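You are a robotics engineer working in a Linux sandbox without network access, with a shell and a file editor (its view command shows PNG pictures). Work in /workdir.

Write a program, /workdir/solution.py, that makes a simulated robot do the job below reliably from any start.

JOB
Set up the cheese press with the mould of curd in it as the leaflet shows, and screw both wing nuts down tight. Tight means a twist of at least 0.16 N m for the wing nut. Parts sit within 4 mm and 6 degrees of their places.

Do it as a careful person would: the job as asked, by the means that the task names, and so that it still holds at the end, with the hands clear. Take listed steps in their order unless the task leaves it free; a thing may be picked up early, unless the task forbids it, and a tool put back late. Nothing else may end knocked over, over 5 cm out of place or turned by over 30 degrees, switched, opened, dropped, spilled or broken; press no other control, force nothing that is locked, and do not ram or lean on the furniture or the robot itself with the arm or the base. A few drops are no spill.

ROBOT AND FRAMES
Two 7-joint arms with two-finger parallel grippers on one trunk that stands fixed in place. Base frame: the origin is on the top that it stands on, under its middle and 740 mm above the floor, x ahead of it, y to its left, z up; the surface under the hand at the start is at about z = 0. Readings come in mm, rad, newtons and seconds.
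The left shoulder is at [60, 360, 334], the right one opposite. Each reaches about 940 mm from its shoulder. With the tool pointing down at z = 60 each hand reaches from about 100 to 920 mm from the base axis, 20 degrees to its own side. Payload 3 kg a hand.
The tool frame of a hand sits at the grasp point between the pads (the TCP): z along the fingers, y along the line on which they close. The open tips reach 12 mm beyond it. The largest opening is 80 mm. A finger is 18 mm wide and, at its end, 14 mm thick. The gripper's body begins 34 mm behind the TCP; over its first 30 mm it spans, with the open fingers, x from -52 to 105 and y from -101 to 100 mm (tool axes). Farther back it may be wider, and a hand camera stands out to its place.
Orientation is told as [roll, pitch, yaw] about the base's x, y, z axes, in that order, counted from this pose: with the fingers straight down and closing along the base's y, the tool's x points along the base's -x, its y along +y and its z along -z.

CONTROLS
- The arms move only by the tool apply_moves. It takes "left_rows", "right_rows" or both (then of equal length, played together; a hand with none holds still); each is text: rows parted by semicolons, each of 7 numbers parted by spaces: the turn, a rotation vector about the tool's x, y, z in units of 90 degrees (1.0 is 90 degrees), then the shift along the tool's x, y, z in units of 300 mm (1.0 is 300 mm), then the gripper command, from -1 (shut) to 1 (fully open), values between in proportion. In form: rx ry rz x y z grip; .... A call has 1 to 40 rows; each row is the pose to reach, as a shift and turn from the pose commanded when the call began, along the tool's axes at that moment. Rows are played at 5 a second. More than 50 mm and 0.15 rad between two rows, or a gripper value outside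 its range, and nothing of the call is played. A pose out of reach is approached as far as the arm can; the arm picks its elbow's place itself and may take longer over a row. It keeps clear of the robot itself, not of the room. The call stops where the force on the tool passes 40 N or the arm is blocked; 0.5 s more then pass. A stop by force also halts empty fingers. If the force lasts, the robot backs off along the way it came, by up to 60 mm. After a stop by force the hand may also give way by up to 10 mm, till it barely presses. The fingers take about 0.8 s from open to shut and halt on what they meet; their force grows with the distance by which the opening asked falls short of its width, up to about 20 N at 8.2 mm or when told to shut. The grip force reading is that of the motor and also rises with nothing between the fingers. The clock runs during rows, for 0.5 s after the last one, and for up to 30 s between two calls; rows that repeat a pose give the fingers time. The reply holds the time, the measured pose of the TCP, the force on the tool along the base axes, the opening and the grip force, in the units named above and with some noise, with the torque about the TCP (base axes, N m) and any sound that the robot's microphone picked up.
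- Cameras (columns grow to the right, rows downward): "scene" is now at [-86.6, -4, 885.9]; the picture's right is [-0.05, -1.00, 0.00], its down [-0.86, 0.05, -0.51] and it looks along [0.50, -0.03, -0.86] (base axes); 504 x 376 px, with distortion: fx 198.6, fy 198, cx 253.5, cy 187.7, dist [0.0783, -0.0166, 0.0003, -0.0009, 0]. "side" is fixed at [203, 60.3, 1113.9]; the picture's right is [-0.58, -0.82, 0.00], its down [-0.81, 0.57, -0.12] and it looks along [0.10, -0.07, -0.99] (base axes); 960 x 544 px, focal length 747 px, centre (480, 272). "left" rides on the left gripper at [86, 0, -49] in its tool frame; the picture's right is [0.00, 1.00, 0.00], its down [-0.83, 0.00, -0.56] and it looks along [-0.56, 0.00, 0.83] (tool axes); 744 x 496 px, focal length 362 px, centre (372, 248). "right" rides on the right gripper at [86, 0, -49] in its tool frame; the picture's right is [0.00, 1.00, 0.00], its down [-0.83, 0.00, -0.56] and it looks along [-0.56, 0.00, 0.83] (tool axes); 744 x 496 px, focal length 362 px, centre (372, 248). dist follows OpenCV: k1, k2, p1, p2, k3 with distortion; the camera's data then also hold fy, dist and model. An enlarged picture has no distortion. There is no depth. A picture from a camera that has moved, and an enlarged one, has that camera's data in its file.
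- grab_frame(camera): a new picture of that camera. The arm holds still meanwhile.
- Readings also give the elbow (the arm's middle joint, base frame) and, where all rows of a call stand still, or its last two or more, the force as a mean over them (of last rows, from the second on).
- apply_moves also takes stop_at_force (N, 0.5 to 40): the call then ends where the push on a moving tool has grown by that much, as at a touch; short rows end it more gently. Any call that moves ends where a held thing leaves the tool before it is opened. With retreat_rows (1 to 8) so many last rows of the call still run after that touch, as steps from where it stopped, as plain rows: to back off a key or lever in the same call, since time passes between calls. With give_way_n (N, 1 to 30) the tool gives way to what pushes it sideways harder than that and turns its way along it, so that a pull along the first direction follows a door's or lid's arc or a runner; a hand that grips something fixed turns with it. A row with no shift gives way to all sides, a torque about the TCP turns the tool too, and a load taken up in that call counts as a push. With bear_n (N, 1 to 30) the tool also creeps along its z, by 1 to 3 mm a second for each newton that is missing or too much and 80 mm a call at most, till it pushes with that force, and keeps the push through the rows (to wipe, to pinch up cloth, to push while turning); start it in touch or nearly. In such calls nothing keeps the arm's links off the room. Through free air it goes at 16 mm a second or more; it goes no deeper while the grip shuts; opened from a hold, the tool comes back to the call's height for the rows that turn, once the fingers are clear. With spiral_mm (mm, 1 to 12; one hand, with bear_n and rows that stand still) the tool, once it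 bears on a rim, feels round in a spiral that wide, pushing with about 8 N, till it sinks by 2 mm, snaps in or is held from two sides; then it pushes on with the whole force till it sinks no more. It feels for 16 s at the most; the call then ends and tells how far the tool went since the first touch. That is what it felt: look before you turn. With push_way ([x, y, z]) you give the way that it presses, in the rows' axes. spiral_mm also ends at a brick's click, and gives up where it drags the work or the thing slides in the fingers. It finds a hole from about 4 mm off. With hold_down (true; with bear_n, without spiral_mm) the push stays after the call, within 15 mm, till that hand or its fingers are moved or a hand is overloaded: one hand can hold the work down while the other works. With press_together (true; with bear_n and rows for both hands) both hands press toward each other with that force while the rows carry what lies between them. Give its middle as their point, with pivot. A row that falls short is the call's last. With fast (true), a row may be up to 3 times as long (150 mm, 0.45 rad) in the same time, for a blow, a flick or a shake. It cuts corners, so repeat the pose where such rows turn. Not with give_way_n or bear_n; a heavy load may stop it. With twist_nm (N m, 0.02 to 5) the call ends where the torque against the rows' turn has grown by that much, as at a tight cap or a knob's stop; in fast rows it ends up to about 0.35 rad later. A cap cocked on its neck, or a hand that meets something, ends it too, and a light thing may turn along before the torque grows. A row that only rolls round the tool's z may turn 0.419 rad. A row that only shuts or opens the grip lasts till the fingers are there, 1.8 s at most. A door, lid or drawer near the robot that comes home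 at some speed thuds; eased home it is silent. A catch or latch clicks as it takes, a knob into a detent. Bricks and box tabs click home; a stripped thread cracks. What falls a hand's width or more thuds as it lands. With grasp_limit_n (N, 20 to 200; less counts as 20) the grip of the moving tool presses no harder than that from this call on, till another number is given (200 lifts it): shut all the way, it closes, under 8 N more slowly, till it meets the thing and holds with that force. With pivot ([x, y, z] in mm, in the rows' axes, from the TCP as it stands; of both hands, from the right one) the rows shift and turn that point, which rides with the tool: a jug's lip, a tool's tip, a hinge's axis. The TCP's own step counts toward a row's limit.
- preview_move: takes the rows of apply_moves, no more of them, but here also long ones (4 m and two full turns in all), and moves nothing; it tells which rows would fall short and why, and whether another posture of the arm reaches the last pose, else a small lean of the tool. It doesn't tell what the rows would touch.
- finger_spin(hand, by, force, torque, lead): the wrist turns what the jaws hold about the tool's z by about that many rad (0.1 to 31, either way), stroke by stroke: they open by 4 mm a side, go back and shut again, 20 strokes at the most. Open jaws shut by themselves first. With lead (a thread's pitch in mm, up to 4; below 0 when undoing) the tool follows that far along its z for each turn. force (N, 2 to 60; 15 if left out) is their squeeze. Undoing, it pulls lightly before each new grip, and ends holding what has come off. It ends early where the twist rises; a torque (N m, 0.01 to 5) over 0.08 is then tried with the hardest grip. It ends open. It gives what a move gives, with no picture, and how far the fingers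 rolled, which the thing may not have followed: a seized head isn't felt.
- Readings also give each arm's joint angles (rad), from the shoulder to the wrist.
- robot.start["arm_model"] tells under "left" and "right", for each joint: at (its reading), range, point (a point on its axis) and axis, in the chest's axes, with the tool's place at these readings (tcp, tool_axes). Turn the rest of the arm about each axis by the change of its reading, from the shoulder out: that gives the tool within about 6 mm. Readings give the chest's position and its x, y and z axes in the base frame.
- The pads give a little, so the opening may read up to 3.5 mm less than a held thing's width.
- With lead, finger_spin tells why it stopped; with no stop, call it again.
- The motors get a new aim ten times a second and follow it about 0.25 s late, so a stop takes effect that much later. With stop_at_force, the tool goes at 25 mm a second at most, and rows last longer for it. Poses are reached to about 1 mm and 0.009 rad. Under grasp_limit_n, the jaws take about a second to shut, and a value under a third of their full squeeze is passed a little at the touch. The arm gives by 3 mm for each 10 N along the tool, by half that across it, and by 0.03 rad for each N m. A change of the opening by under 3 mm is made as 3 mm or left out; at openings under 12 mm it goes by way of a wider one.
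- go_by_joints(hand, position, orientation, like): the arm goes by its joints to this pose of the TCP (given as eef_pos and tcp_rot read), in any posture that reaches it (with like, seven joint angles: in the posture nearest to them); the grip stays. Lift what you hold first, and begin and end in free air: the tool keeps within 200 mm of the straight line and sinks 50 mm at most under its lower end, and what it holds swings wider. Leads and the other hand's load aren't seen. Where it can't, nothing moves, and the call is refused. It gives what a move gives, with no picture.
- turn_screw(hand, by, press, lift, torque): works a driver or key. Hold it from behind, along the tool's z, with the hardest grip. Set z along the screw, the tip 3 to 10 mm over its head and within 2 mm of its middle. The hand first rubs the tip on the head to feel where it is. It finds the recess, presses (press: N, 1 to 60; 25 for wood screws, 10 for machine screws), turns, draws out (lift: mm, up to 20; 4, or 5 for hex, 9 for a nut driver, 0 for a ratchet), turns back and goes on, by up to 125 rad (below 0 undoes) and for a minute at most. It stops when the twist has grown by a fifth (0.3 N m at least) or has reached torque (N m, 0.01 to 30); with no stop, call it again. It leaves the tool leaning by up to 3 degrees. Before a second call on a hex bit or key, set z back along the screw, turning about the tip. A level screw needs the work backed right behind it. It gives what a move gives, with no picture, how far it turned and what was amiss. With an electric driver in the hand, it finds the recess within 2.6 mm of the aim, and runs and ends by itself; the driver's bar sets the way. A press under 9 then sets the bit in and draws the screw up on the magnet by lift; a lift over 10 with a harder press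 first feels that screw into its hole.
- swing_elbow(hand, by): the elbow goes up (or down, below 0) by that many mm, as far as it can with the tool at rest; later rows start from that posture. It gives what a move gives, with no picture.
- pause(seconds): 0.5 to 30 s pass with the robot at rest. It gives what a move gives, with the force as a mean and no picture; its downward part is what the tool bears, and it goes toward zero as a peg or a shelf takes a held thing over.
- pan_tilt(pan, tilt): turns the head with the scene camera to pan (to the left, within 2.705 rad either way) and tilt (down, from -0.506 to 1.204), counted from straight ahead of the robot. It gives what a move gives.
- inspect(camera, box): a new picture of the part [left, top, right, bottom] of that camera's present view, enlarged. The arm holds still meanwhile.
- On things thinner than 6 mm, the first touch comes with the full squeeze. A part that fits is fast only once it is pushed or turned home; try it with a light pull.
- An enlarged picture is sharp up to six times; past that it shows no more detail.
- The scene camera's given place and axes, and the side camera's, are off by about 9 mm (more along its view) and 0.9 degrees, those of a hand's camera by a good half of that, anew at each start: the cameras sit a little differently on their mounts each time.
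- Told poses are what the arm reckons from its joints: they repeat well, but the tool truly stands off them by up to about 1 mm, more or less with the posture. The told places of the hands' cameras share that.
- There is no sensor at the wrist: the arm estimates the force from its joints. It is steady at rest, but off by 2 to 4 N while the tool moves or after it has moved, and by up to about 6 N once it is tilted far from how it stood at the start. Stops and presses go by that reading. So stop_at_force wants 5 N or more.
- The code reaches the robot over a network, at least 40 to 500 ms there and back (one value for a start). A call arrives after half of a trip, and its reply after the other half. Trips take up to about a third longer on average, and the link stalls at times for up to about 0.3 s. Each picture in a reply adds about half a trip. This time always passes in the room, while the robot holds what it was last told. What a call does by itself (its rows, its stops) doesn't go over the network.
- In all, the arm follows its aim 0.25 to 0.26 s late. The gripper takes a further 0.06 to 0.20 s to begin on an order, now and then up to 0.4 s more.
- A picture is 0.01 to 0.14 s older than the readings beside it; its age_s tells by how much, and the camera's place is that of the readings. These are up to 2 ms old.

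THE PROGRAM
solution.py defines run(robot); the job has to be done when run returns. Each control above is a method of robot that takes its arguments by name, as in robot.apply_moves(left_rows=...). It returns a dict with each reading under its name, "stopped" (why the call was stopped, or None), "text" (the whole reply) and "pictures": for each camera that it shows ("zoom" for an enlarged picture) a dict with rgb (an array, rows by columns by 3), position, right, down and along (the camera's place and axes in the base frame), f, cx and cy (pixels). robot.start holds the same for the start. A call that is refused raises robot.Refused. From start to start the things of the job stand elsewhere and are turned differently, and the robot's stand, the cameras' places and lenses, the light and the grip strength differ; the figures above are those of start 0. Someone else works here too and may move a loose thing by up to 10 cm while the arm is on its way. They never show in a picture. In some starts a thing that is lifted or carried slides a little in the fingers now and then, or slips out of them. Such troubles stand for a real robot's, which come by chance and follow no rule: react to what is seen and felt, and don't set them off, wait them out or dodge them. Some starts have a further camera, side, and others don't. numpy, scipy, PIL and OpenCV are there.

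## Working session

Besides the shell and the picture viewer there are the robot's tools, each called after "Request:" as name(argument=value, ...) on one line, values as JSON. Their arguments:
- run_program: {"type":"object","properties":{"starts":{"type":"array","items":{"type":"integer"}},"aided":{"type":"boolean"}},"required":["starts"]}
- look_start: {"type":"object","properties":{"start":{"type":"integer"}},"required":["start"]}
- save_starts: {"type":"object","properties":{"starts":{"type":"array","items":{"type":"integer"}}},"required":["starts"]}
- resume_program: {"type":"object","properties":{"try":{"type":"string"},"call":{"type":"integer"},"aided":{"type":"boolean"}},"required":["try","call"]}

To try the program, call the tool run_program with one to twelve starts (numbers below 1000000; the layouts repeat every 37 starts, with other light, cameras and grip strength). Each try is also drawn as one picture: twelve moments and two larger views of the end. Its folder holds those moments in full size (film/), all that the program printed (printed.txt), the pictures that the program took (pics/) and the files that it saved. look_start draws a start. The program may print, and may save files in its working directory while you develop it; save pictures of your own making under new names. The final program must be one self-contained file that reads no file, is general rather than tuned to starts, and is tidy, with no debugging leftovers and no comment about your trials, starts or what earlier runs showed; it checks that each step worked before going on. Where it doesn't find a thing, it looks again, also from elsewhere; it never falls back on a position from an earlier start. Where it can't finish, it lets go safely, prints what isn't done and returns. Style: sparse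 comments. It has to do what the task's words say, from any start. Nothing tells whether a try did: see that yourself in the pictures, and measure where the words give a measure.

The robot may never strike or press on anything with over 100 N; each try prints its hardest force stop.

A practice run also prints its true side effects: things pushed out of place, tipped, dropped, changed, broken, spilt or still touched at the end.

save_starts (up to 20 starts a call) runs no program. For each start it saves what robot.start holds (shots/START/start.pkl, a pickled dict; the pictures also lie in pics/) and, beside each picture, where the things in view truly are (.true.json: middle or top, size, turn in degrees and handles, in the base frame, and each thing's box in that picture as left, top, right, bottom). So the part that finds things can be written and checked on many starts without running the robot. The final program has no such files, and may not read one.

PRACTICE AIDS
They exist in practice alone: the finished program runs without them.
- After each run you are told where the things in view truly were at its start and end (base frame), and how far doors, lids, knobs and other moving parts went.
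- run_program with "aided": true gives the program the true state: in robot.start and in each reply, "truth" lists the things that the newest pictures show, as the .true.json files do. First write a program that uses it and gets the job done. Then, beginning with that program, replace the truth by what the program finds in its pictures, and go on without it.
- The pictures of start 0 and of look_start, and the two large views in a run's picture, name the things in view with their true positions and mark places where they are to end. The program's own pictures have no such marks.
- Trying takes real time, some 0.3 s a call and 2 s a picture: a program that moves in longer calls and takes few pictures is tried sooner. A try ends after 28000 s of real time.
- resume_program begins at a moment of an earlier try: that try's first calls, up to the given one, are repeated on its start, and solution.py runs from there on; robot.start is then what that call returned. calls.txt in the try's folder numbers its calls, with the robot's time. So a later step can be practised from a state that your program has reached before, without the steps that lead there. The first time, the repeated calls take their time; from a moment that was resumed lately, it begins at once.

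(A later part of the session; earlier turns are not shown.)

View /workdir/v/a.png

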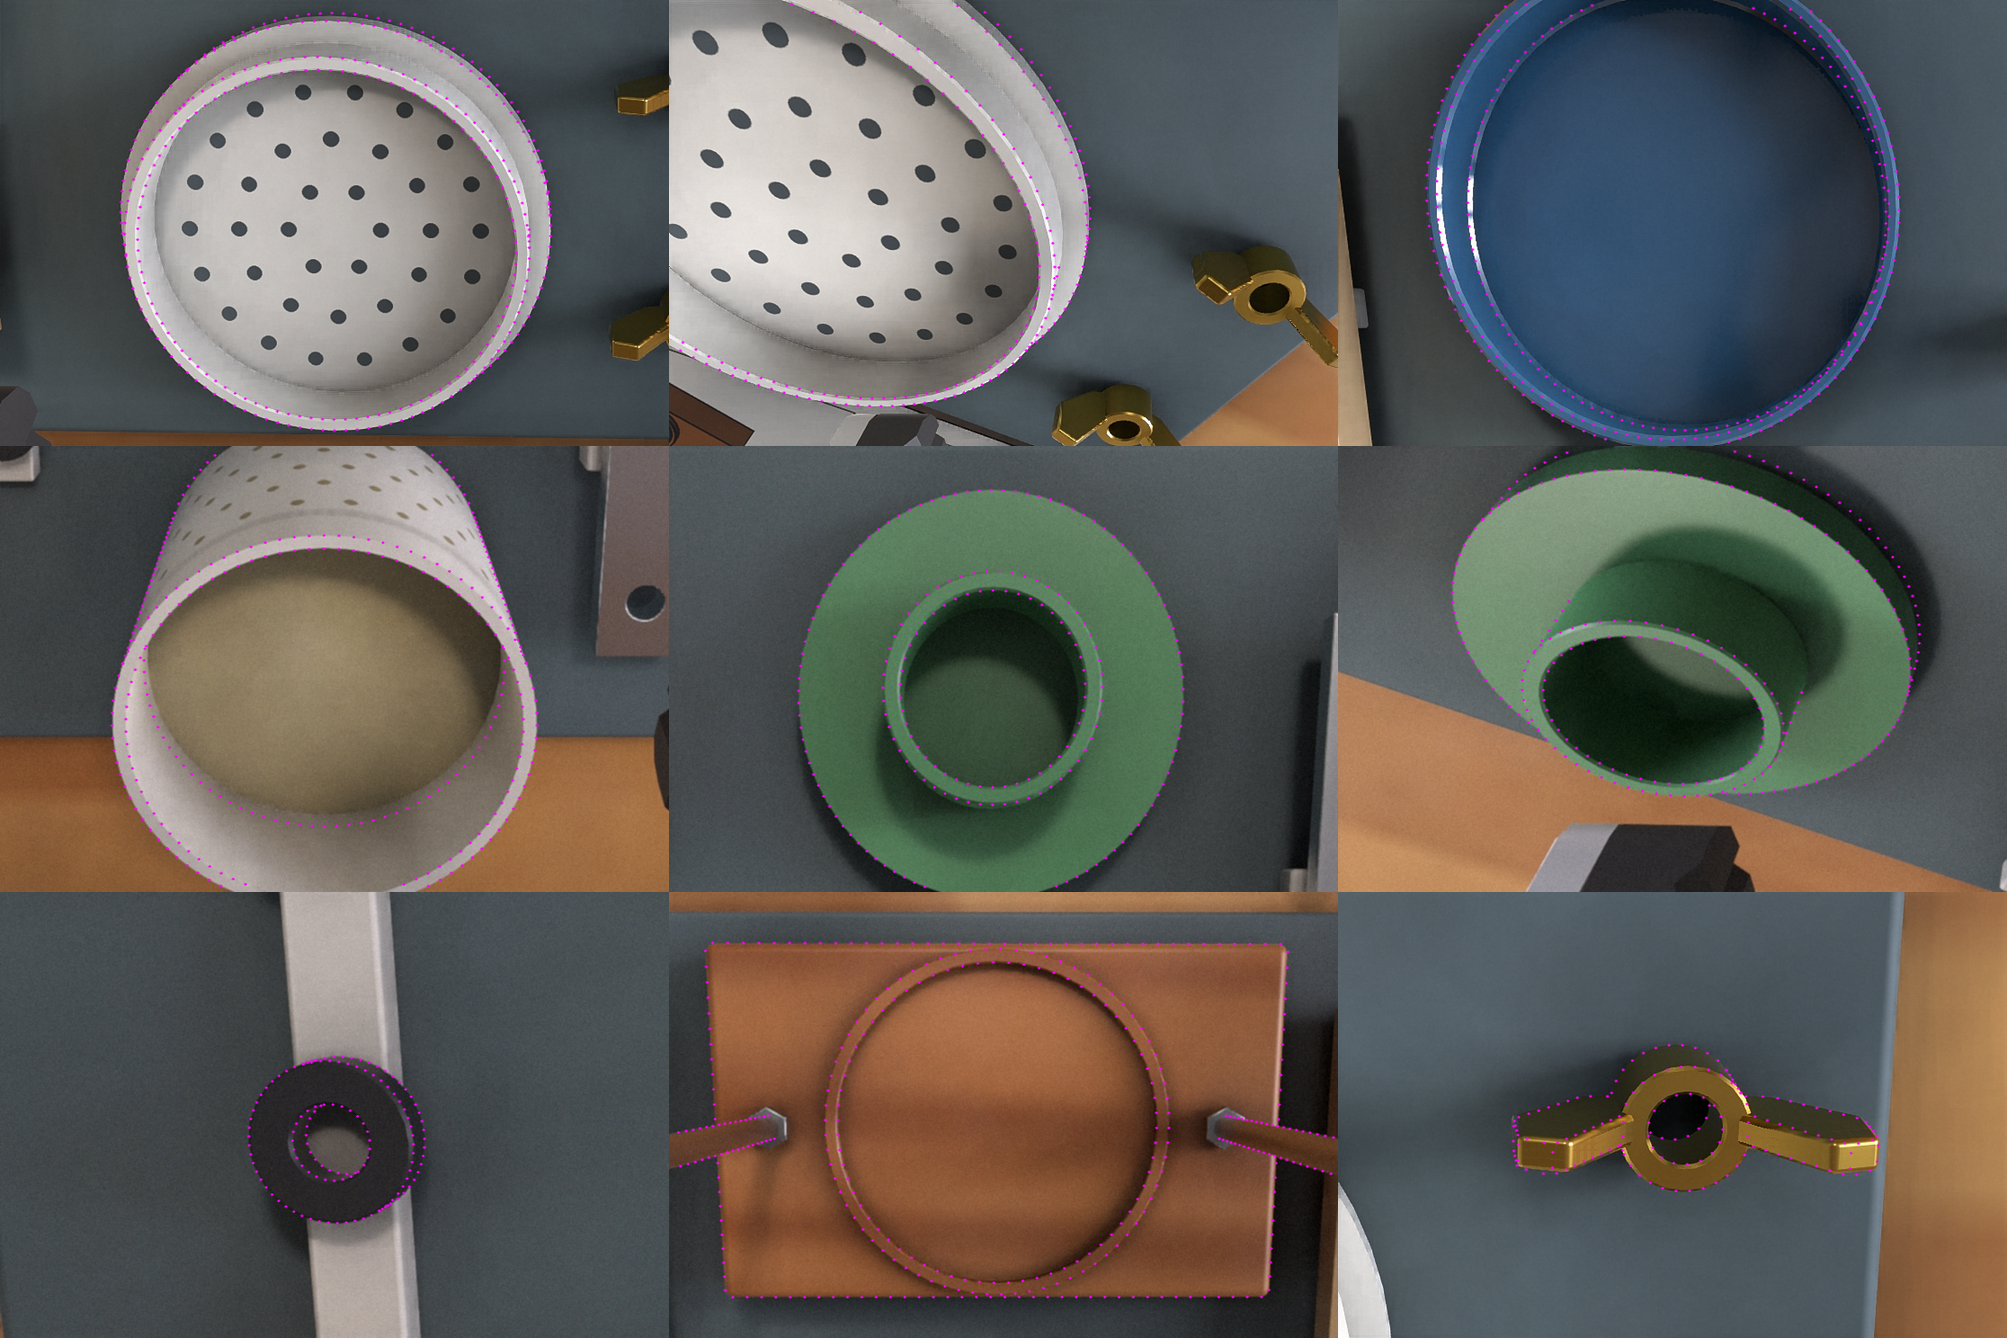

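```bash
cd /workdir && ls -la && cat src/a_kin.py
```

```text
total 84
drwxr-xr-x  8 agent agent 4096 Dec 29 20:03 .
drwxr-xr-x 22 root  root  4096 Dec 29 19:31 ..
-rw-r--r--  1 agent agent 2796 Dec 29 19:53 devlib.py
-rw-r--r--  1 agent agent  796 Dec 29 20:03 devvis.py
-rwxr-xr-x  1 agent agent  126 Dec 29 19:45 exp.sh
-rw-r--r--  1 agent agent 1589 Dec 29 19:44 kin0.py
-rw-r--r--  1 agent agent  885 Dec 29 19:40 lsstarts.py
-rw-r--r--  1 agent agent 2642 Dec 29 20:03 meas.py
-rw-r--r--  1 agent agent  552 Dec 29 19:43 mont.py
-rw-r--r--  1 agent agent 1178 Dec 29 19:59 ortho.py
drwxr-xr-x  2 agent agent 4096 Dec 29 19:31 pics
drwxr-xr-x  9 agent agent 4096 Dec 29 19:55 runs
drwxr-xr-x 39 agent agent 4096 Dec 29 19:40 shots
-rw-r--r--  1 agent agent 9812 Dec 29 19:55 solution.py
-rw-r--r--  1 agent agent 1173 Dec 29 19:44 sph0.py
drwxr-xr-x  2 agent agent 4096 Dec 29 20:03 src
drwxr-xr-x  3 agent agent 4096 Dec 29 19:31 start0
drwxr-xr-x  2 agent agent 4096 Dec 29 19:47 v
"""Sets up the cheese press as the leaflet shows and tightens both wing nuts.

Lengths are in mm, poses are 4x4 matrices in the base frame.
"""
import itertools

import cv2
import numpy as np
from scipy import ndimage
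from scipy.optimize import least_squares
from scipy.spatial.transform import Rotation

PI = np.pi
EX, EY, EZ = np.eye(3)
DOWN = np.diag([-1.0, 1.0, -1.0])


class Failed(Exception):
    pass


# ---------------------------------------------------------------- geometry

def unit(v):
    v = np.asarray(v, float)
    return v / np.maximum(np.linalg.norm(v, axis=-1, keepdims=True), 1e-12)


def norm(v):
    return np.linalg.norm(v, axis=-1)


def turn(vector):
    return Rotation.from_rotvec(np.asarray(vector, float)).as_matrix()


def rotvec(R):
    return Rotation.from_matrix(R).as_rotvec()


def pose(p=(0, 0, 0), R=np.eye(3)):
    T = np.eye(4)
    T[:3, :3], T[:3, 3] = R, p
    return T


def spin(axis, angle):
    return pose(R=turn(np.asarray(axis) * angle))


def inv(T):
    return pose(-T[:3, :3].T @ T[:3, 3], T[:3, :3].T)


def moved(T, by):
    return pose(T[:3, 3] + by, T[:3, :3])


def apply(T, points):
    return np.asarray(points, float) @ T[:3, :3].T + T[:3, 3]


def axes(z, y):
    z = unit(z)
    x = unit(np.cross(y, z))
    return np.column_stack([x, np.cross(z, x), z])


def heading(angle):
    angle = np.asarray(angle, float)
    return np.stack([np.cos(angle), np.sin(angle), 0 * angle], -1)


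def wrap(angle, period=2 * PI):
    return (angle + period / 2) % period - period / 2


def between(A, B, t):
    w = rotvec(A[:3, :3].T @ B[:3, :3])
    return pose(A[:3, 3] + t * (B[:3, 3] - A[:3, 3]), A[:3, :3] @ turn(w * t))


def gap(A, B):
    return norm(A[:3, 3] - B[:3, 3]), norm(rotvec(A[:3, :3].T @ B[:3, :3]))


# -------------------------------------------------------------- kinematics

LINK_A = [0, 0, 0, 82.5, -82.5, 0, 88]
LINK_D = [0, 0, 316, 0, 384, 0, 0]
LINK_TWIST = [0, -1, 1, 1, -1, 1, 1]
FLANGE = pose((0, 0, 207), np.diag([-1.0, -1.0, 1.0]))
JOINT_SIGN = {"left": np.array([-1, 1, -1, -1, -1, -1, -1.0]),
              "right": np.array([1, 1, 1, -1, 1, -1, 1.0])}
JOINT_ZERO = np.array([0, 0, 0, 0, 0, PI, 0])


def link_step(i, q):
    c, s = np.cos(q), np.sin(q)
    sa = LINK_TWIST[i]
    ca = 1 - abs(sa)
    T = np.zeros(np.shape(q) + (4, 4))
    T[..., 0, 0], T[..., 0, 1], T[..., 0, 3] = c, -s, LINK_A[i]
    T[..., 1, 0], T[..., 1, 1], T[..., 1, 2], T[..., 1, 3] = s * ca, c * ca, -sa, -sa * LINK_D[i]
    T[..., 2, 0], T[..., 2, 1], T[..., 2, 2], T[..., 2, 3] = s * sa, c * sa, ca, ca * LINK_D[i]
    T[..., 3, 3] = 1
    return T


class Chain:
    """Kinematics of one arm."""

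    def __init__(self, side, start):
        model = start["arm_model"][side]
        self.sign = JOINT_SIGN[side]
        self.shoulder = np.add(model["point"][0], start["chest position"])
        ends = self.from_reading(np.array(model["range"]).T)
        self.low, self.high = ends.min(0), ends.max(0)

    def from_reading(self, reading):
        return self.sign * np.asarray(reading, float) + JOINT_ZERO

    def to_reading(self, q):
        return (q - JOINT_ZERO) * self.sign

    def frames(self, q):
        """The seven link frames and the tool frame."""
        T, out = pose(self.shoulder), []
        for i in range(7):
            T = T @ link_step(i, q[..., i])
            out.append(T)
        return out + [T @ FLANGE]

    def tool(self, q):
        return self.frames(q)[-1]

    def slack(self, q):
        return np.minimum(q - self.low, self.high - q).min(-1)

    def postures(self, tools, step=0.12, slack=0.08):
        """All postures for a stack of tool poses, and the index of the pose of each."""
        tools = np.reshape(tools, (-1, 4, 4))
        last = np.arange(self.low[6] + slack, self.high[6] - slack, step)
        T6 = (tools @ inv(FLANGE))[:, None] @ np.linalg.inv(link_step(6, last))
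        v = np.einsum("...ji,...j->...i", T6[..., :3, :3], self.shoulder - T6[..., :3, 3])
        a, upper, fore = LINK_A[3], LINK_D[2], LINK_D[4]
        k = complex(upper * fore - a * a, a * (upper + fore))
        c = ((v ** 2).sum(-1) - upper ** 2 - fore ** 2 - 2 * a * a) / (2 * abs(k))
        q4 = -np.angle(k) - np.arccos(np.clip(c, -1, 1))
        vx = a - upper * np.sin(q4) - a * np.cos(q4)
        vy = a * np.sin(q4) - upper * np.cos(q4) - fore
        i, j = np.nonzero((abs(c) < 1) & (abs(v[..., 2]) < vx) & (q4 > self.low[3] + slack))
        v, q4, vx, vy, T6 = v[i, j], q4[i, j], vx[i, j], vy[i, j], T6[i, j]
        first = np.arcsin(v[:, 2] / vx)
        found = []
        for q5 in (first, wrap(PI - first)):
            q6 = np.arctan2(vy, vx * np.cos(q5)) - np.arctan2(v[:, 1], v[:, 0])
            q6 = wrap(q6 - 1.9) + 1.9
            lower = (link_step(3, q4) @ link_step(4, q5) @ link_step(5, q6))[:, :3, :3]
            R = T6[:, :3, :3] @ lower.transpose(0, 2, 1)
            for s in (1, -1):
                found.append(np.column_stack([
                    np.arctan2(s * R[:, 1, 2], s * R[:, 0, 2]), s * np.arccos(np.clip(R[:, 2, 2], -1, 1)),
                    np.arctan2(s * R[:, 2, 1], -s * R[:, 2, 0]), q4, q5, q6, last[j]]))
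        q, index = np.concatenate(found), np.tile(i, 4)
        ok = self.slack(q) >= slack
        return q[ok], index[ok]

    def jacobian(self, q):
        frames = self.frames(q)
        z = np.stack([T[..., :3, 2] for T in frames[:7]], -2)
        arm = frames[7][..., None, :3, 3] - np.stack([T[..., :3, 3] for T in frames[:7]], -2)
        return np.concatenate([np.cross(z, arm) / 1000, z], -1).swapaxes(-1, -2), frames[7]

    def follow(self, q, tools, rounds=3):
        """The postures nearest to q that reach the tool poses, and by how much they miss."""
        for k in range(rounds + 1):
            J, T = self.jacobian(q)
            swing = np.cross(T[..., :3, :3], tools[..., :3, :3], axis=-2).sum(-1) / 2
            error = np.concatenate([(tools[..., :3, 3] - T[..., :3, 3]) / 1000, swing], -1)
            if k == rounds:
                return q, norm(error) * 1000
            Jt = J.swapaxes(-1, -2)
            q = q + (Jt @ np.linalg.solve(J @ Jt + 1e-5 * np.eye(6), error[..., None]))[..., 0]
```

```bash
cd /workdir && cat src/b_shapes.py src/d_vision.py devlib.py devvis.py meas.py exp.sh
```

```text
# ------------------------------------------------------------------ shapes

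class Solid:
    """A convex outline drawn out from z0 to z1, with round holes (x, y, radius) through it."""

    def __init__(self, z0, z1, holes=(), frame=None):
        self.z0, self.z1, self.holes, self.frame = z0, z1, holes, frame
        self.back = None if frame is None else inv(frame)

    def local(self, points):
        return points if self.frame is None else apply(self.back, points)

    def distance(self, points):
        P = self.local(points)
        a = self.flat_distance(P[..., :2])
        for x, y, r in self.holes:
            a = np.maximum(a, r - np.hypot(P[..., 0] - x, P[..., 1] - y))
        b = np.maximum(self.z0 - P[..., 2], P[..., 2] - self.z1)
        return np.minimum(np.maximum(a, b), 0) + np.hypot(np.maximum(a, 0), np.maximum(b, 0))

    def pierced(self, points, eye):
        """How far each line of sight from a point to the eye runs inside the solid."""
        P = self.local(points)
        D = self.local(eye) - P
        length = norm(D)
        D = D / length[:, None] + 1e-9
        a, b = (self.z0 - P[:, 2]) / D[:, 2], (self.z1 - P[:, 2]) / D[:, 2]
        near, far = self.flat_span(P[:, :2], D[:, :2])
        near = np.maximum(np.maximum(near, np.minimum(a, b)), 0)
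        far = np.minimum(np.minimum(far, np.maximum(a, b)), length)
        inside = np.maximum(far - near, 0)
        for x, y, r in self.holes:
            a, b = circle_span(P[:, :2] - (x, y), D[:, :2], r)
            inside -= np.maximum(np.minimum(far, b) - np.maximum(near, a), 0)
        return inside

    def edges(self, eye, spacing):
        """Points and tangents of all edges and outlines, as seen from the eye."""
        found = self.own_edges(self.local(eye), spacing)
        for x, y, r in self.holes:
            found += [circle_edge(x, y, z, r, spacing) for z in (self.z0, self.z1)]
        P, D = (np.concatenate(a) for a in zip(*found))
        return (P, D) if self.frame is None else (apply(self.frame, P), D @ self.frame[:3, :3].T)

    def corners(self):
        P = np.array([(x, y, z) for x, y in self.outline for z in (self.z0, self.z1)])
        return P if self.frame is None else apply(self.frame, P)


def circle_span(P, D, radius):
    a, b = (D ** 2).sum(1), (P * D).sum(1)
    root = np.sqrt(np.maximum(b * b - a * ((P ** 2).sum(1) - radius ** 2), 0))
    return (-b - root) / a, (-b + root) / a


def circle_edge(x, y, z, radius, spacing):
    angle = np.linspace(0, 2 * PI, max(int(2 * PI * radius / spacing), 14), endpoint=False)
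    return heading(angle) * radius + (x, y, z), heading(angle + PI / 2)


def line_edge(a, b, spacing):
    a, b = np.asarray(a, float), np.asarray(b, float)
    n = max(int(norm(b - a) / spacing), 1)
    return a + np.outer((np.arange(n) + 0.5) / n, b - a), np.tile(unit(b - a), (n, 1))


class Cylinder(Solid):
    def __init__(self, radius, z0, z1, bore=0, at=(0, 0)):
        super().__init__(z0, z1, [(*at, bore)] if bore else [])
        self.radius, self.at = radius, np.array(at, float)
        self.outline = heading(np.arange(16) * PI / 8)[:, :2] * radius + at

    def flat_distance(self, P):
        return norm(P - self.at) - self.radius

    def flat_span(self, P, D):
        return circle_span(P - self.at, D, self.radius - 0.02)

    def own_edges(self, eye, spacing):
        found = [circle_edge(*self.at, z, self.radius, spacing) for z in (self.z0, self.z1)]
        v = eye[:2] - self.at
        if norm(v) > self.radius and self.z1 - self.z0 > 2:
            for side in (1, -1):
                p = self.at + self.radius * heading(
                    np.arctan2(v[1], v[0]) + side * np.arccos(self.radius / norm(v)))[:2]
                found.append(line_edge((*p, self.z0), (*p, self.z1), spacing))
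        return found


class Prism(Solid):
    def __init__(self, outline, z0, z1, holes=(), frame=None):
        super().__init__(z0, z1, holes, frame)
        self.outline = np.array(outline, float)
        side = unit(np.roll(self.outline, -1, 0) - self.outline)
        self.normals = np.column_stack([side[:, 1], -side[:, 0]])
        self.offsets = (self.normals * self.outline).sum(1)

    def flat_distance(self, P):
        return (P @ self.normals.T - self.offsets).max(-1)

    def flat_span(self, P, D):
        rate = D @ self.normals.T
        t = (self.offsets - 0.01 - P @ self.normals.T) / rate
        return np.where(rate < 0, t, -np.inf).max(1), np.where(rate > 0, t, np.inf).min(1)

    def own_edges(self, eye, spacing):
        found = []
        for a, b in zip(self.outline, np.roll(self.outline, -1, 0)):
            found += [line_edge((*a, z), (*b, z), spacing) for z in (self.z0, self.z1)]
            found.append(line_edge((*a, self.z0), (*a, self.z1), spacing))
        return found


def box(x0, x1, y0, y1, z0, z1, holes=()):
    return Prism([(x0, y0), (x1, y0), (x1, y1), (x0, y1)], z0, z1, holes)


class Model:
    """A rigid body made of solids."""

    def __init__(self, name, solids):
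        self.name, self.solids = name, solids
        self.corners = np.concatenate([s.corners() for s in solids])
        self.low, self.high = self.corners.min(0), self.corners.max(0)
        self.middle = (self.low + self.high) / 2
        self.reach = norm(self.corners - self.middle).max()
        self.height = self.high[2]

    def distance(self, points):
        return np.min([s.distance(points) for s in self.solids], 0)

    def hides(self, points, eye):
        return sum(s.pierced(points, eye) for s in self.solids) > 0.25

    def edges(self, eye, spacing):
        P, D = (np.concatenate(a) for a in zip(*[s.edges(eye, spacing) for s in self.solids]))
        seen = ~self.hides(P, eye)
        return P[seen], D[seen]


class Thing:
    """A model at a pose."""

    def __init__(self, model, T):
        self.model, self.T = model, T

    @property
    def middle(self):
        return apply(self.T, self.model.middle)

    def distance(self, points):
        return self.model.distance(apply(inv(self.T), points))

    def hides(self, points, eye):
        way = unit(points.mean(0) - eye)
        off = self.middle - eye
        spread = norm(points - points.mean(0)).max()
        if norm(off - way * np.clip(off @ way, 0, norm(points.mean(0) - eye))) > self.model.reach + spread:
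            return np.zeros(len(points), bool)
        back = inv(self.T)
        return self.model.hides(apply(back, points), apply(back, eye))


# ------------------------------------------------------------ edge fitting

class View:
    """A picture, the pose of its camera, and whatever of the robot was in its way."""

    def __init__(self, picture, T, blockers=()):
        self.picture, self.T, self.blockers = picture, T, list(blockers)
        self.rgb, self.f = picture["rgb"], picture["f"]
        self.centre = np.array([picture["cx"], picture["cy"]]) - 0.5
        self.size = np.array(self.rgb.shape[1::-1])
        self.eye = T[:3, 3]
        self.cache = {}

    def project(self, points):
        P = (points - self.eye) @ self.T[:3, :3]
        depth = np.maximum(P[..., 2], 1e-3)
        return P[..., :2] * self.f / depth[..., None] + self.centre, depth

    def shows(self, uv, border=2):
        return ((uv >= border) & (uv <= self.size - 1 - border)).all(-1)

    def rays(self, uv):
        uv = (np.asarray(uv, float) - self.centre) / self.f
        return unit(np.concatenate([uv, np.ones_like(uv[..., :1])], -1)) @ self.T[:3, :3].T

    def at_height(self, uv, z):
        d = self.rays(uv)
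        return self.eye + d * ((z - self.eye[2]) / np.minimum(d[..., 2], -1e-3))[..., None]

    def hidden(self, points, others=()):
        out = np.zeros(len(points), bool)
        for thing in [*self.blockers, *others] if len(points) else []:
            out |= thing.hides(points, self.eye)
        return out

    def smooth(self, blur):
        level = int(max(round(2 * np.log2(blur / 0.7)), 0))
        if level not in self.cache:
            image = np.log(self.rgb.astype(np.float32) + 16)
            self.cache[level] = cv2.GaussianBlur(image, (0, 0), 0.7 * 2 ** (level / 2))
        return self.cache[level]


def sample(image, uv):
    flat = uv.reshape(len(uv), -1, 2).astype(np.float32)
    out = cv2.remap(image, flat, None, cv2.INTER_LINEAR, borderMode=cv2.BORDER_REPLICATE)
    return out.reshape(uv.shape[:-1] + image.shape[2:])


TAPS = 14


def edge_peaks(view, uv, normal, step):
    """For each tap along each normal: the place (in taps) and weight of the nearest edge."""
    taps = np.arange(-TAPS - 2, TAPS + 3)
    tangent = normal[:, ::-1] * (1, -1)
    side = np.array([-1.5, 0, 1.5])[:, None, None] * tangent[:, None, None]
    grid = uv[:, None, None] + step * (side + taps[:, None] * normal[:, None, None])
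    strip = sample(view.smooth(0.8 * step), grid)
    across = norm((strip[:, :, 2:] - strip[:, :, :-2]).mean(1))
    along = norm(strip[:, 2] - strip[:, 0])[:, 2:-2] * 2 / 3
    a, b, c = across[:, :-2], across[:, 1:-1], across[:, 2:]
    weight = (b * b / (b * b + 2 * along ** 2 + 1e-9)) ** 2 * b * b / (b * b + 0.06 ** 2)
    peak = (b > a) & (b >= c) & (weight > 0.12)
    place = taps[2:-2] + 0.5 * (c - a) / np.maximum(2 * b - a - c, 1e-9)
    index = np.arange(2 * TAPS + 1)
    before = np.maximum.accumulate(np.where(peak, index, -99), 1)
    after = np.minimum.accumulate(np.where(peak, index, 199)[:, ::-1], 1)[:, ::-1]
    nearest = np.clip(np.where(index - before <= after - index, before, after), 0, 2 * TAPS)
    return (np.take_along_axis(np.where(peak, place, 99), nearest, 1),
            np.take_along_axis(weight * peak, nearest, 1))


def edge_points(model, T, view, others, spacing):
    """Visible edge points: pixels, normals, and how they move with a shift and turn of the part."""
    P, D = model.edges(apply(inv(T), view.eye), spacing)
    P, D = apply(T, P), D @ T[:3, :3].T
    uv, depth = view.project(P)
    keep = view.shows(uv, 4) & (depth > 20) & (norm(np.cross(D, unit(P - view.eye))) > 0.2)
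    keep[keep] = ~view.hidden(P[keep], others)
    P, D, uv, depth = P[keep], D[keep], uv[keep], depth[keep]
    tangent = unit(view.project(P + 0.05 * D)[0] - uv)
    normal = tangent[:, ::-1] * (1, -1)
    slope = np.column_stack([normal * view.f, -((uv - view.centre) * normal).sum(1)]) / depth[:, None]
    slope = slope @ view.T[:3, :3].T
    return uv, normal, np.hstack([slope, np.cross(P - apply(T, model.middle), slope)])


class Fit:
    def __init__(self, model, T, support=0.0, count=0, spread=np.inf):
        self.model, self.T, self.support, self.count, self.spread = model, T, support, count, spread
        self.middle = apply(T, model.middle)


def nudge(model, T, delta):
    middle, R = apply(T, model.middle), turn(delta[3:])
    return pose(middle + delta[:3] - R @ middle, R) @ T


def fit(model, guess, views, shift, tilt, others=(), finest=0.15, starts=24, points=1.0):
    """Moves a model from its guessed pose until its edges lie on those in the pictures.

    shift (mm) and tilt (rad) tell how far off the guess may be, per axis or for all three.
    """
    sigma = np.concatenate([np.broadcast_to(shift, 3), np.broadcast_to(tilt, 3)]).astype(float)
    lever = np.repeat([1, 0.7 * model.reach], 3)
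    spacing = (0.35 * model.reach ** 0.62 + 0.3) / points
    rng = np.random.default_rng(1)
    T, scope, last = guess, (sigma * lever).max(), False
    for _ in range(8):
        rows = []
        for view in views:
            uv, normal, J = edge_points(model, T, view, others, spacing)
            if len(uv) >= 8:
                scale = np.median(norm(J[:, :3]))
                step = max(max(scope * 2.4 / TAPS, finest) * scale, 0.7)
                rows.append((J * sigma / step, *edge_peaks(view, uv, normal, step),
                             np.full(len(uv), step / scale)))
        if not rows:
            return Fit(model, T)
        J, place, weight, grain = (np.concatenate(a) for a in zip(*rows))
        done = np.concatenate([apply(T, model.middle) - apply(guess, model.middle),
                               rotvec(T[:3, :3] @ guess[:3, :3].T)]) / sigma
        x = rng.normal(size=(1 if last else starts, 6)) * np.minimum(scope / (sigma * lever), 1) * 0.8
        x[0] = 0
        trust = min(40 * len(rows) / len(J), 1)
        line = np.arange(len(J))
        for width in (1.6, 1.2, 1, 1) if last else (4, 3, 2.2, 1.6, 1.2, 1, 1):
            d = x @ J.T
            tap = np.clip(np.rint(d).astype(int) + TAPS, 0, 2 * TAPS)
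            miss = place[line, tap] - d
            hit = weight[line, tap] * np.exp(-0.5 * (miss / width) ** 2)
            H = (J.T * (hit * trust)[:, None]) @ J + np.eye(6)
            x = x + np.linalg.solve(H, ((hit * trust * miss) @ J - x - done)[..., None])[..., 0]
        best = np.argmax(hit.sum(1) * trust - 0.25 * ((x + done) ** 2).sum(1))
        T = nudge(model, T, x[best] * sigma)
        if last:
            break
        last = scope * 2.4 / TAPS <= grain.min() * 1.01 and grain.min() <= max(finest, 0.7 / scale) * 1.01
        scope = max(scope * 0.3, 0.01)
    spread = np.sqrt(np.diag(np.linalg.inv(H[best]))) * sigma
    return Fit(model, T, hit[best].mean(), len(J), spread)
# minimal experiment helpers
class X:
    def __init__(s, robot):
        s.robot=robot; s.r=robot.start; s.g={'left':1,'right':1}
        s.ch={h:Chain(h,robot.start) for h in s.g} if 'arm_model' in robot.start else None
        if s.ch is None:
            import pickle; st=pickle.load(open('/workdir/shots/0/start.pkl','rb')); s.ch={h:Chain(h,st) for h in s.g}
    def T(s,h): return pose(s.r[h+'_eef_pos'], Rotation.from_euler('xyz',s.r[h+'_tcp_rot']).as_matrix()@DOWN)
    def q(s,h): return s.ch[h].from_reading(s.r[h+'_joint angles'])
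    def show(s,h,tag=''):
        r=s.r; print(tag,h,'t',r['time'],r[h+'_eef_pos'],r[h+'_tcp_rot'],'F',r[h+'_wrist_force'],'op',r[h+'_opening'],r[h+'_grip_force'],'q',s.q(h).round(3).tolist(),r['stopped'])
    def move(s,h,T,g=None,step=40,hold=0,quiet=False,**kw):
        if g is not None: s.g[h]=g
        A=s.T(h); d,a=gap(A,T); n=int(max(1,np.ceil(d/step),np.ceil(a/.13)))
        rows=[]
        for k in list(range(1,n+1))+[n]*hold:
            D=inv(A)@between(A,T,k/n); rows.append(' '.join('%.6f'%v for v in [*rotvec(D[:3,:3])/(PI/2),*D[:3,3]/300,s.g[h]]))
        s.r=s.robot.apply_moves(**{h+'_rows':';'.join(rows)},**kw)
        if not quiet: s.show(h,'move')
        return s.r
    def grip(s,h,g,**kw):
        s.g[h]=g; s.r=s.robot.apply_moves(**{h+'_rows':'0 0 0 0 0 0 %f'%g},**kw); s.show(h,'grip'); return s.r
    def goq(s,h,q):
        T=s.ch[h].tool(q)
        s.r=s.robot.go_by_joints(hand=h,position=T[:3,3].tolist(),orientation=Rotation.from_matrix(T[:3,:3]@DOWN).as_euler('xyz').tolist(),like=s.ch[h].to_reading(q).tolist())
        s.show(h,'goq'); print('   dq',(s.q(h)-q).round(3)); return s.r
    def go(s,h,T,w=None):
        Q,_=s.ch[h].postures(T,0.05)
        cost=norm(Q-s.q(h))+2*abs(Q[:,4]) if w is None else w(Q)
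        return s.goq(h,Q[np.argmin(cost)])
CAM=pose((86,0,-49),np.array([[0,1,0],[-.827,0,-.562],[-.562,0,.827]]).T); CAM[:3,:3]=Rotation.from_matrix(CAM[:3,:3]).as_matrix()
def lookat(eye,at,up):
    z=unit(np.subtract(at,eye)); x=unit(np.cross(z,up)); return pose(eye,np.column_stack([x,np.cross(z,x),z]))@inv(CAM)
def D(p,yaw=0): return pose(p,turn(EZ*yaw)@DOWN)
G=lambda w:w/40-1
def tools(robot):
    x=X(robot); np.set_printoptions(suppress=True,linewidth=150)
    def tr(name):
        r=robot.pause(seconds=0.5); T=r.get('truth') or robot.preview_move(left_rows='0 0 0 0 0 0 1')['truth']
        print('   ',name,[(t['centre'],t['yaw'],t['tilt']) for t in T if name in t['name']])
    def weigh(h): r=robot.pause(seconds=1); print('    at',r[h+'_eef_pos'],r[h+'_tcp_rot'],'F',r[h+'_wrist_force'],r[h+'_wrist_torque'],r[h+'_opening'],r[h+'_grip_force'])
    def mv(h,p,yaw=0,**k): x.move(h,D(p,yaw),quiet=True,**k); x.r['stopped'] and print('STOP',x.r['stopped'][:110])
    return x,tr,weigh,mv
import json,glob,os,pickle,sys
from PIL import Image
from mont import mont
np.set_printoptions(suppress=True,linewidth=170,precision=3)
def told(c): return pose(c['position'],Rotation.from_matrix(np.array([c['right'],c['down'],c['along']]).T).as_matrix())
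def loadv(f,fix=np.eye(4)):
    c=json.load(open(f[:-4]+'.json')); c['rgb']=np.array(Image.open(f).convert('RGB')); return View(c,told(c)@fix)
def draw(view,items,k=1,others=(),crop=False,sp=None):
    im=cv2.resize(view.rgb,None,fx=k,fy=k,interpolation=cv2.INTER_CUBIC); allp=[]
    for m,T,*col in items:
        uv,n,J=edge_points(m,T,view,others,sp or (0.35*m.reach**.62+.3)/1.5); allp.append(uv)
        for p in uv: cv2.circle(im,tuple((((p+.5)*k-.5)*16).astype(int)),14,col[0] if col else (255,0,255),-1,cv2.LINE_AA,4)
    return im
exec(open('src/a_kin.py').read()+open('src/b_shapes.py').read()+open('src/d_vision.py').read()+open('devvis.py').read())
P='runs/006_start0/pics/%03d_zoom.png'
def wings(w,t):
    return [Prism(w,-t,t,frame=spin(EZ,a)@spin(EX,PI/2)) for a in (0,PI)]
def measure(name,make,x0,pics,T,show=[]):
    V=[loadv(P%i if isinstance(i,int) else i) for i in pics]; x=np.array(x0,float)
    Ts=[fit(Model(name,make(*x)),T,[v],(6,6,5),0.015,points=2).T for v in V]
    for it in range(6):
        m=Model(name,make(*x)); A=[];b=[];sup=[]
        for k,v in enumerate(V):
            f=fit(m,Ts[k],[v],(1,1,1),0.004,points=2); Ts[k]=f.T; sup.append(round(f.support,2))
            eye=apply(inv(Ts[k]),v.eye); uv,n,J=edge_points(m,Ts[k],v,(),0.8)
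            sc=np.median(norm(J[:,:3])); step=max(.12*sc,.7); pl,w=edge_peaks(v,uv,n,step); r=pl[:,TAPS]*step/sc; w=np.sqrt(w[:,TAPS]*np.exp(-.5*(r/(1.0 if it<3 else .4))**2))
            Jd=[]
            from scipy.spatial import cKDTree
            for j in range(len(x)):
                y=x.copy(); y[j]+=0.02; u2,_,_=edge_points(Model(name,make(*y)),Ts[k],v,(),0.8); d,i=cKDTree(u2).query(uv); Jd.append(np.where(d<.06*sc,((u2[i]-uv)*n).sum(1)/.02,0))
            row=np.zeros((len(uv),len(x)+6*len(V))); row[:,:len(x)]=np.array(Jd).T; row[:,len(x)+6*k:len(x)+6*k+6]=J
            A.append(row/sc*w[:,None]); b.append(r*w)
        A=np.vstack(A); reg=np.r_[np.full(len(x),.5),np.tile([.01,.01,.01,100,100,100],len(V))]
        d=np.linalg.solve(A.T@A+np.diag(reg**2),A.T@np.concatenate(b)); x+=d[:len(x)]
        Ts=[nudge(m,Ts[k],d[len(x)+6*k:len(x)+6*k+6]) for k in range(len(V))]
    print(name,x.round(2),sup,[(t[:3,3]-T[:3,3]).round(1).tolist() for t in Ts])
    return [draw(v,[(m,t)]) for v,t in zip(V,Ts)]
C=Cylinder
if __name__=='__main__':
    o=[]
    o+=measure('drain',lambda a,b,c:[C(60.5,0,a),C(b,0,22,c)],(6,54.5,51),[5,13],pose((462,325,12)))
    o+=measure('dish',lambda a,b:[C(66,0,24,a),C(a,0,b)],(63,3),[7],pose((305,325,12)))
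    o+=measure('mould',lambda a,b:[C(50,0,85,a),C(a,0,b)],(47,60),[26],pose((472,-225,12)))
    o+=measure('follower',lambda a,b,c:[C(46,0,a),C(b,0,28,c)],(10,25,21),[27,34],pose((285,-220,12)))
    o+=measure('washer',lambda a,h:[C(12,0,h,a)],(5.5,7),[28,35][:1],pose((366,-320,20)))
    o+=measure('frame',lambda h,a,b,c,d,r:[box(-120,120,-75,75,0,h),C(a,0,c,b),*[C(r,0,245,at=(s*d,0)) for s in (1,-1)]],(25,71.5,67.5,29,95,5),[40],pose((318,40,12),turn(EZ*PI/2)))
    o+=measure('nut',lambda a,h,t:[C(9.5,0,h,a)]+wings([(9,2.5),(14,2.5),(25,13),(25,21),(20.5,24),(9,11)],t),(5.2,11,2.5),[8],pose((420,427,12),turn(EZ*PI/2)))
    mont(o,'v/a.png',3,.9)
#!/bin/bash
# usage: exp.sh  (experiment body on stdin)
cat /workdir/src/a_kin.py /workdir/devlib.py - > /workdir/solution.py
```

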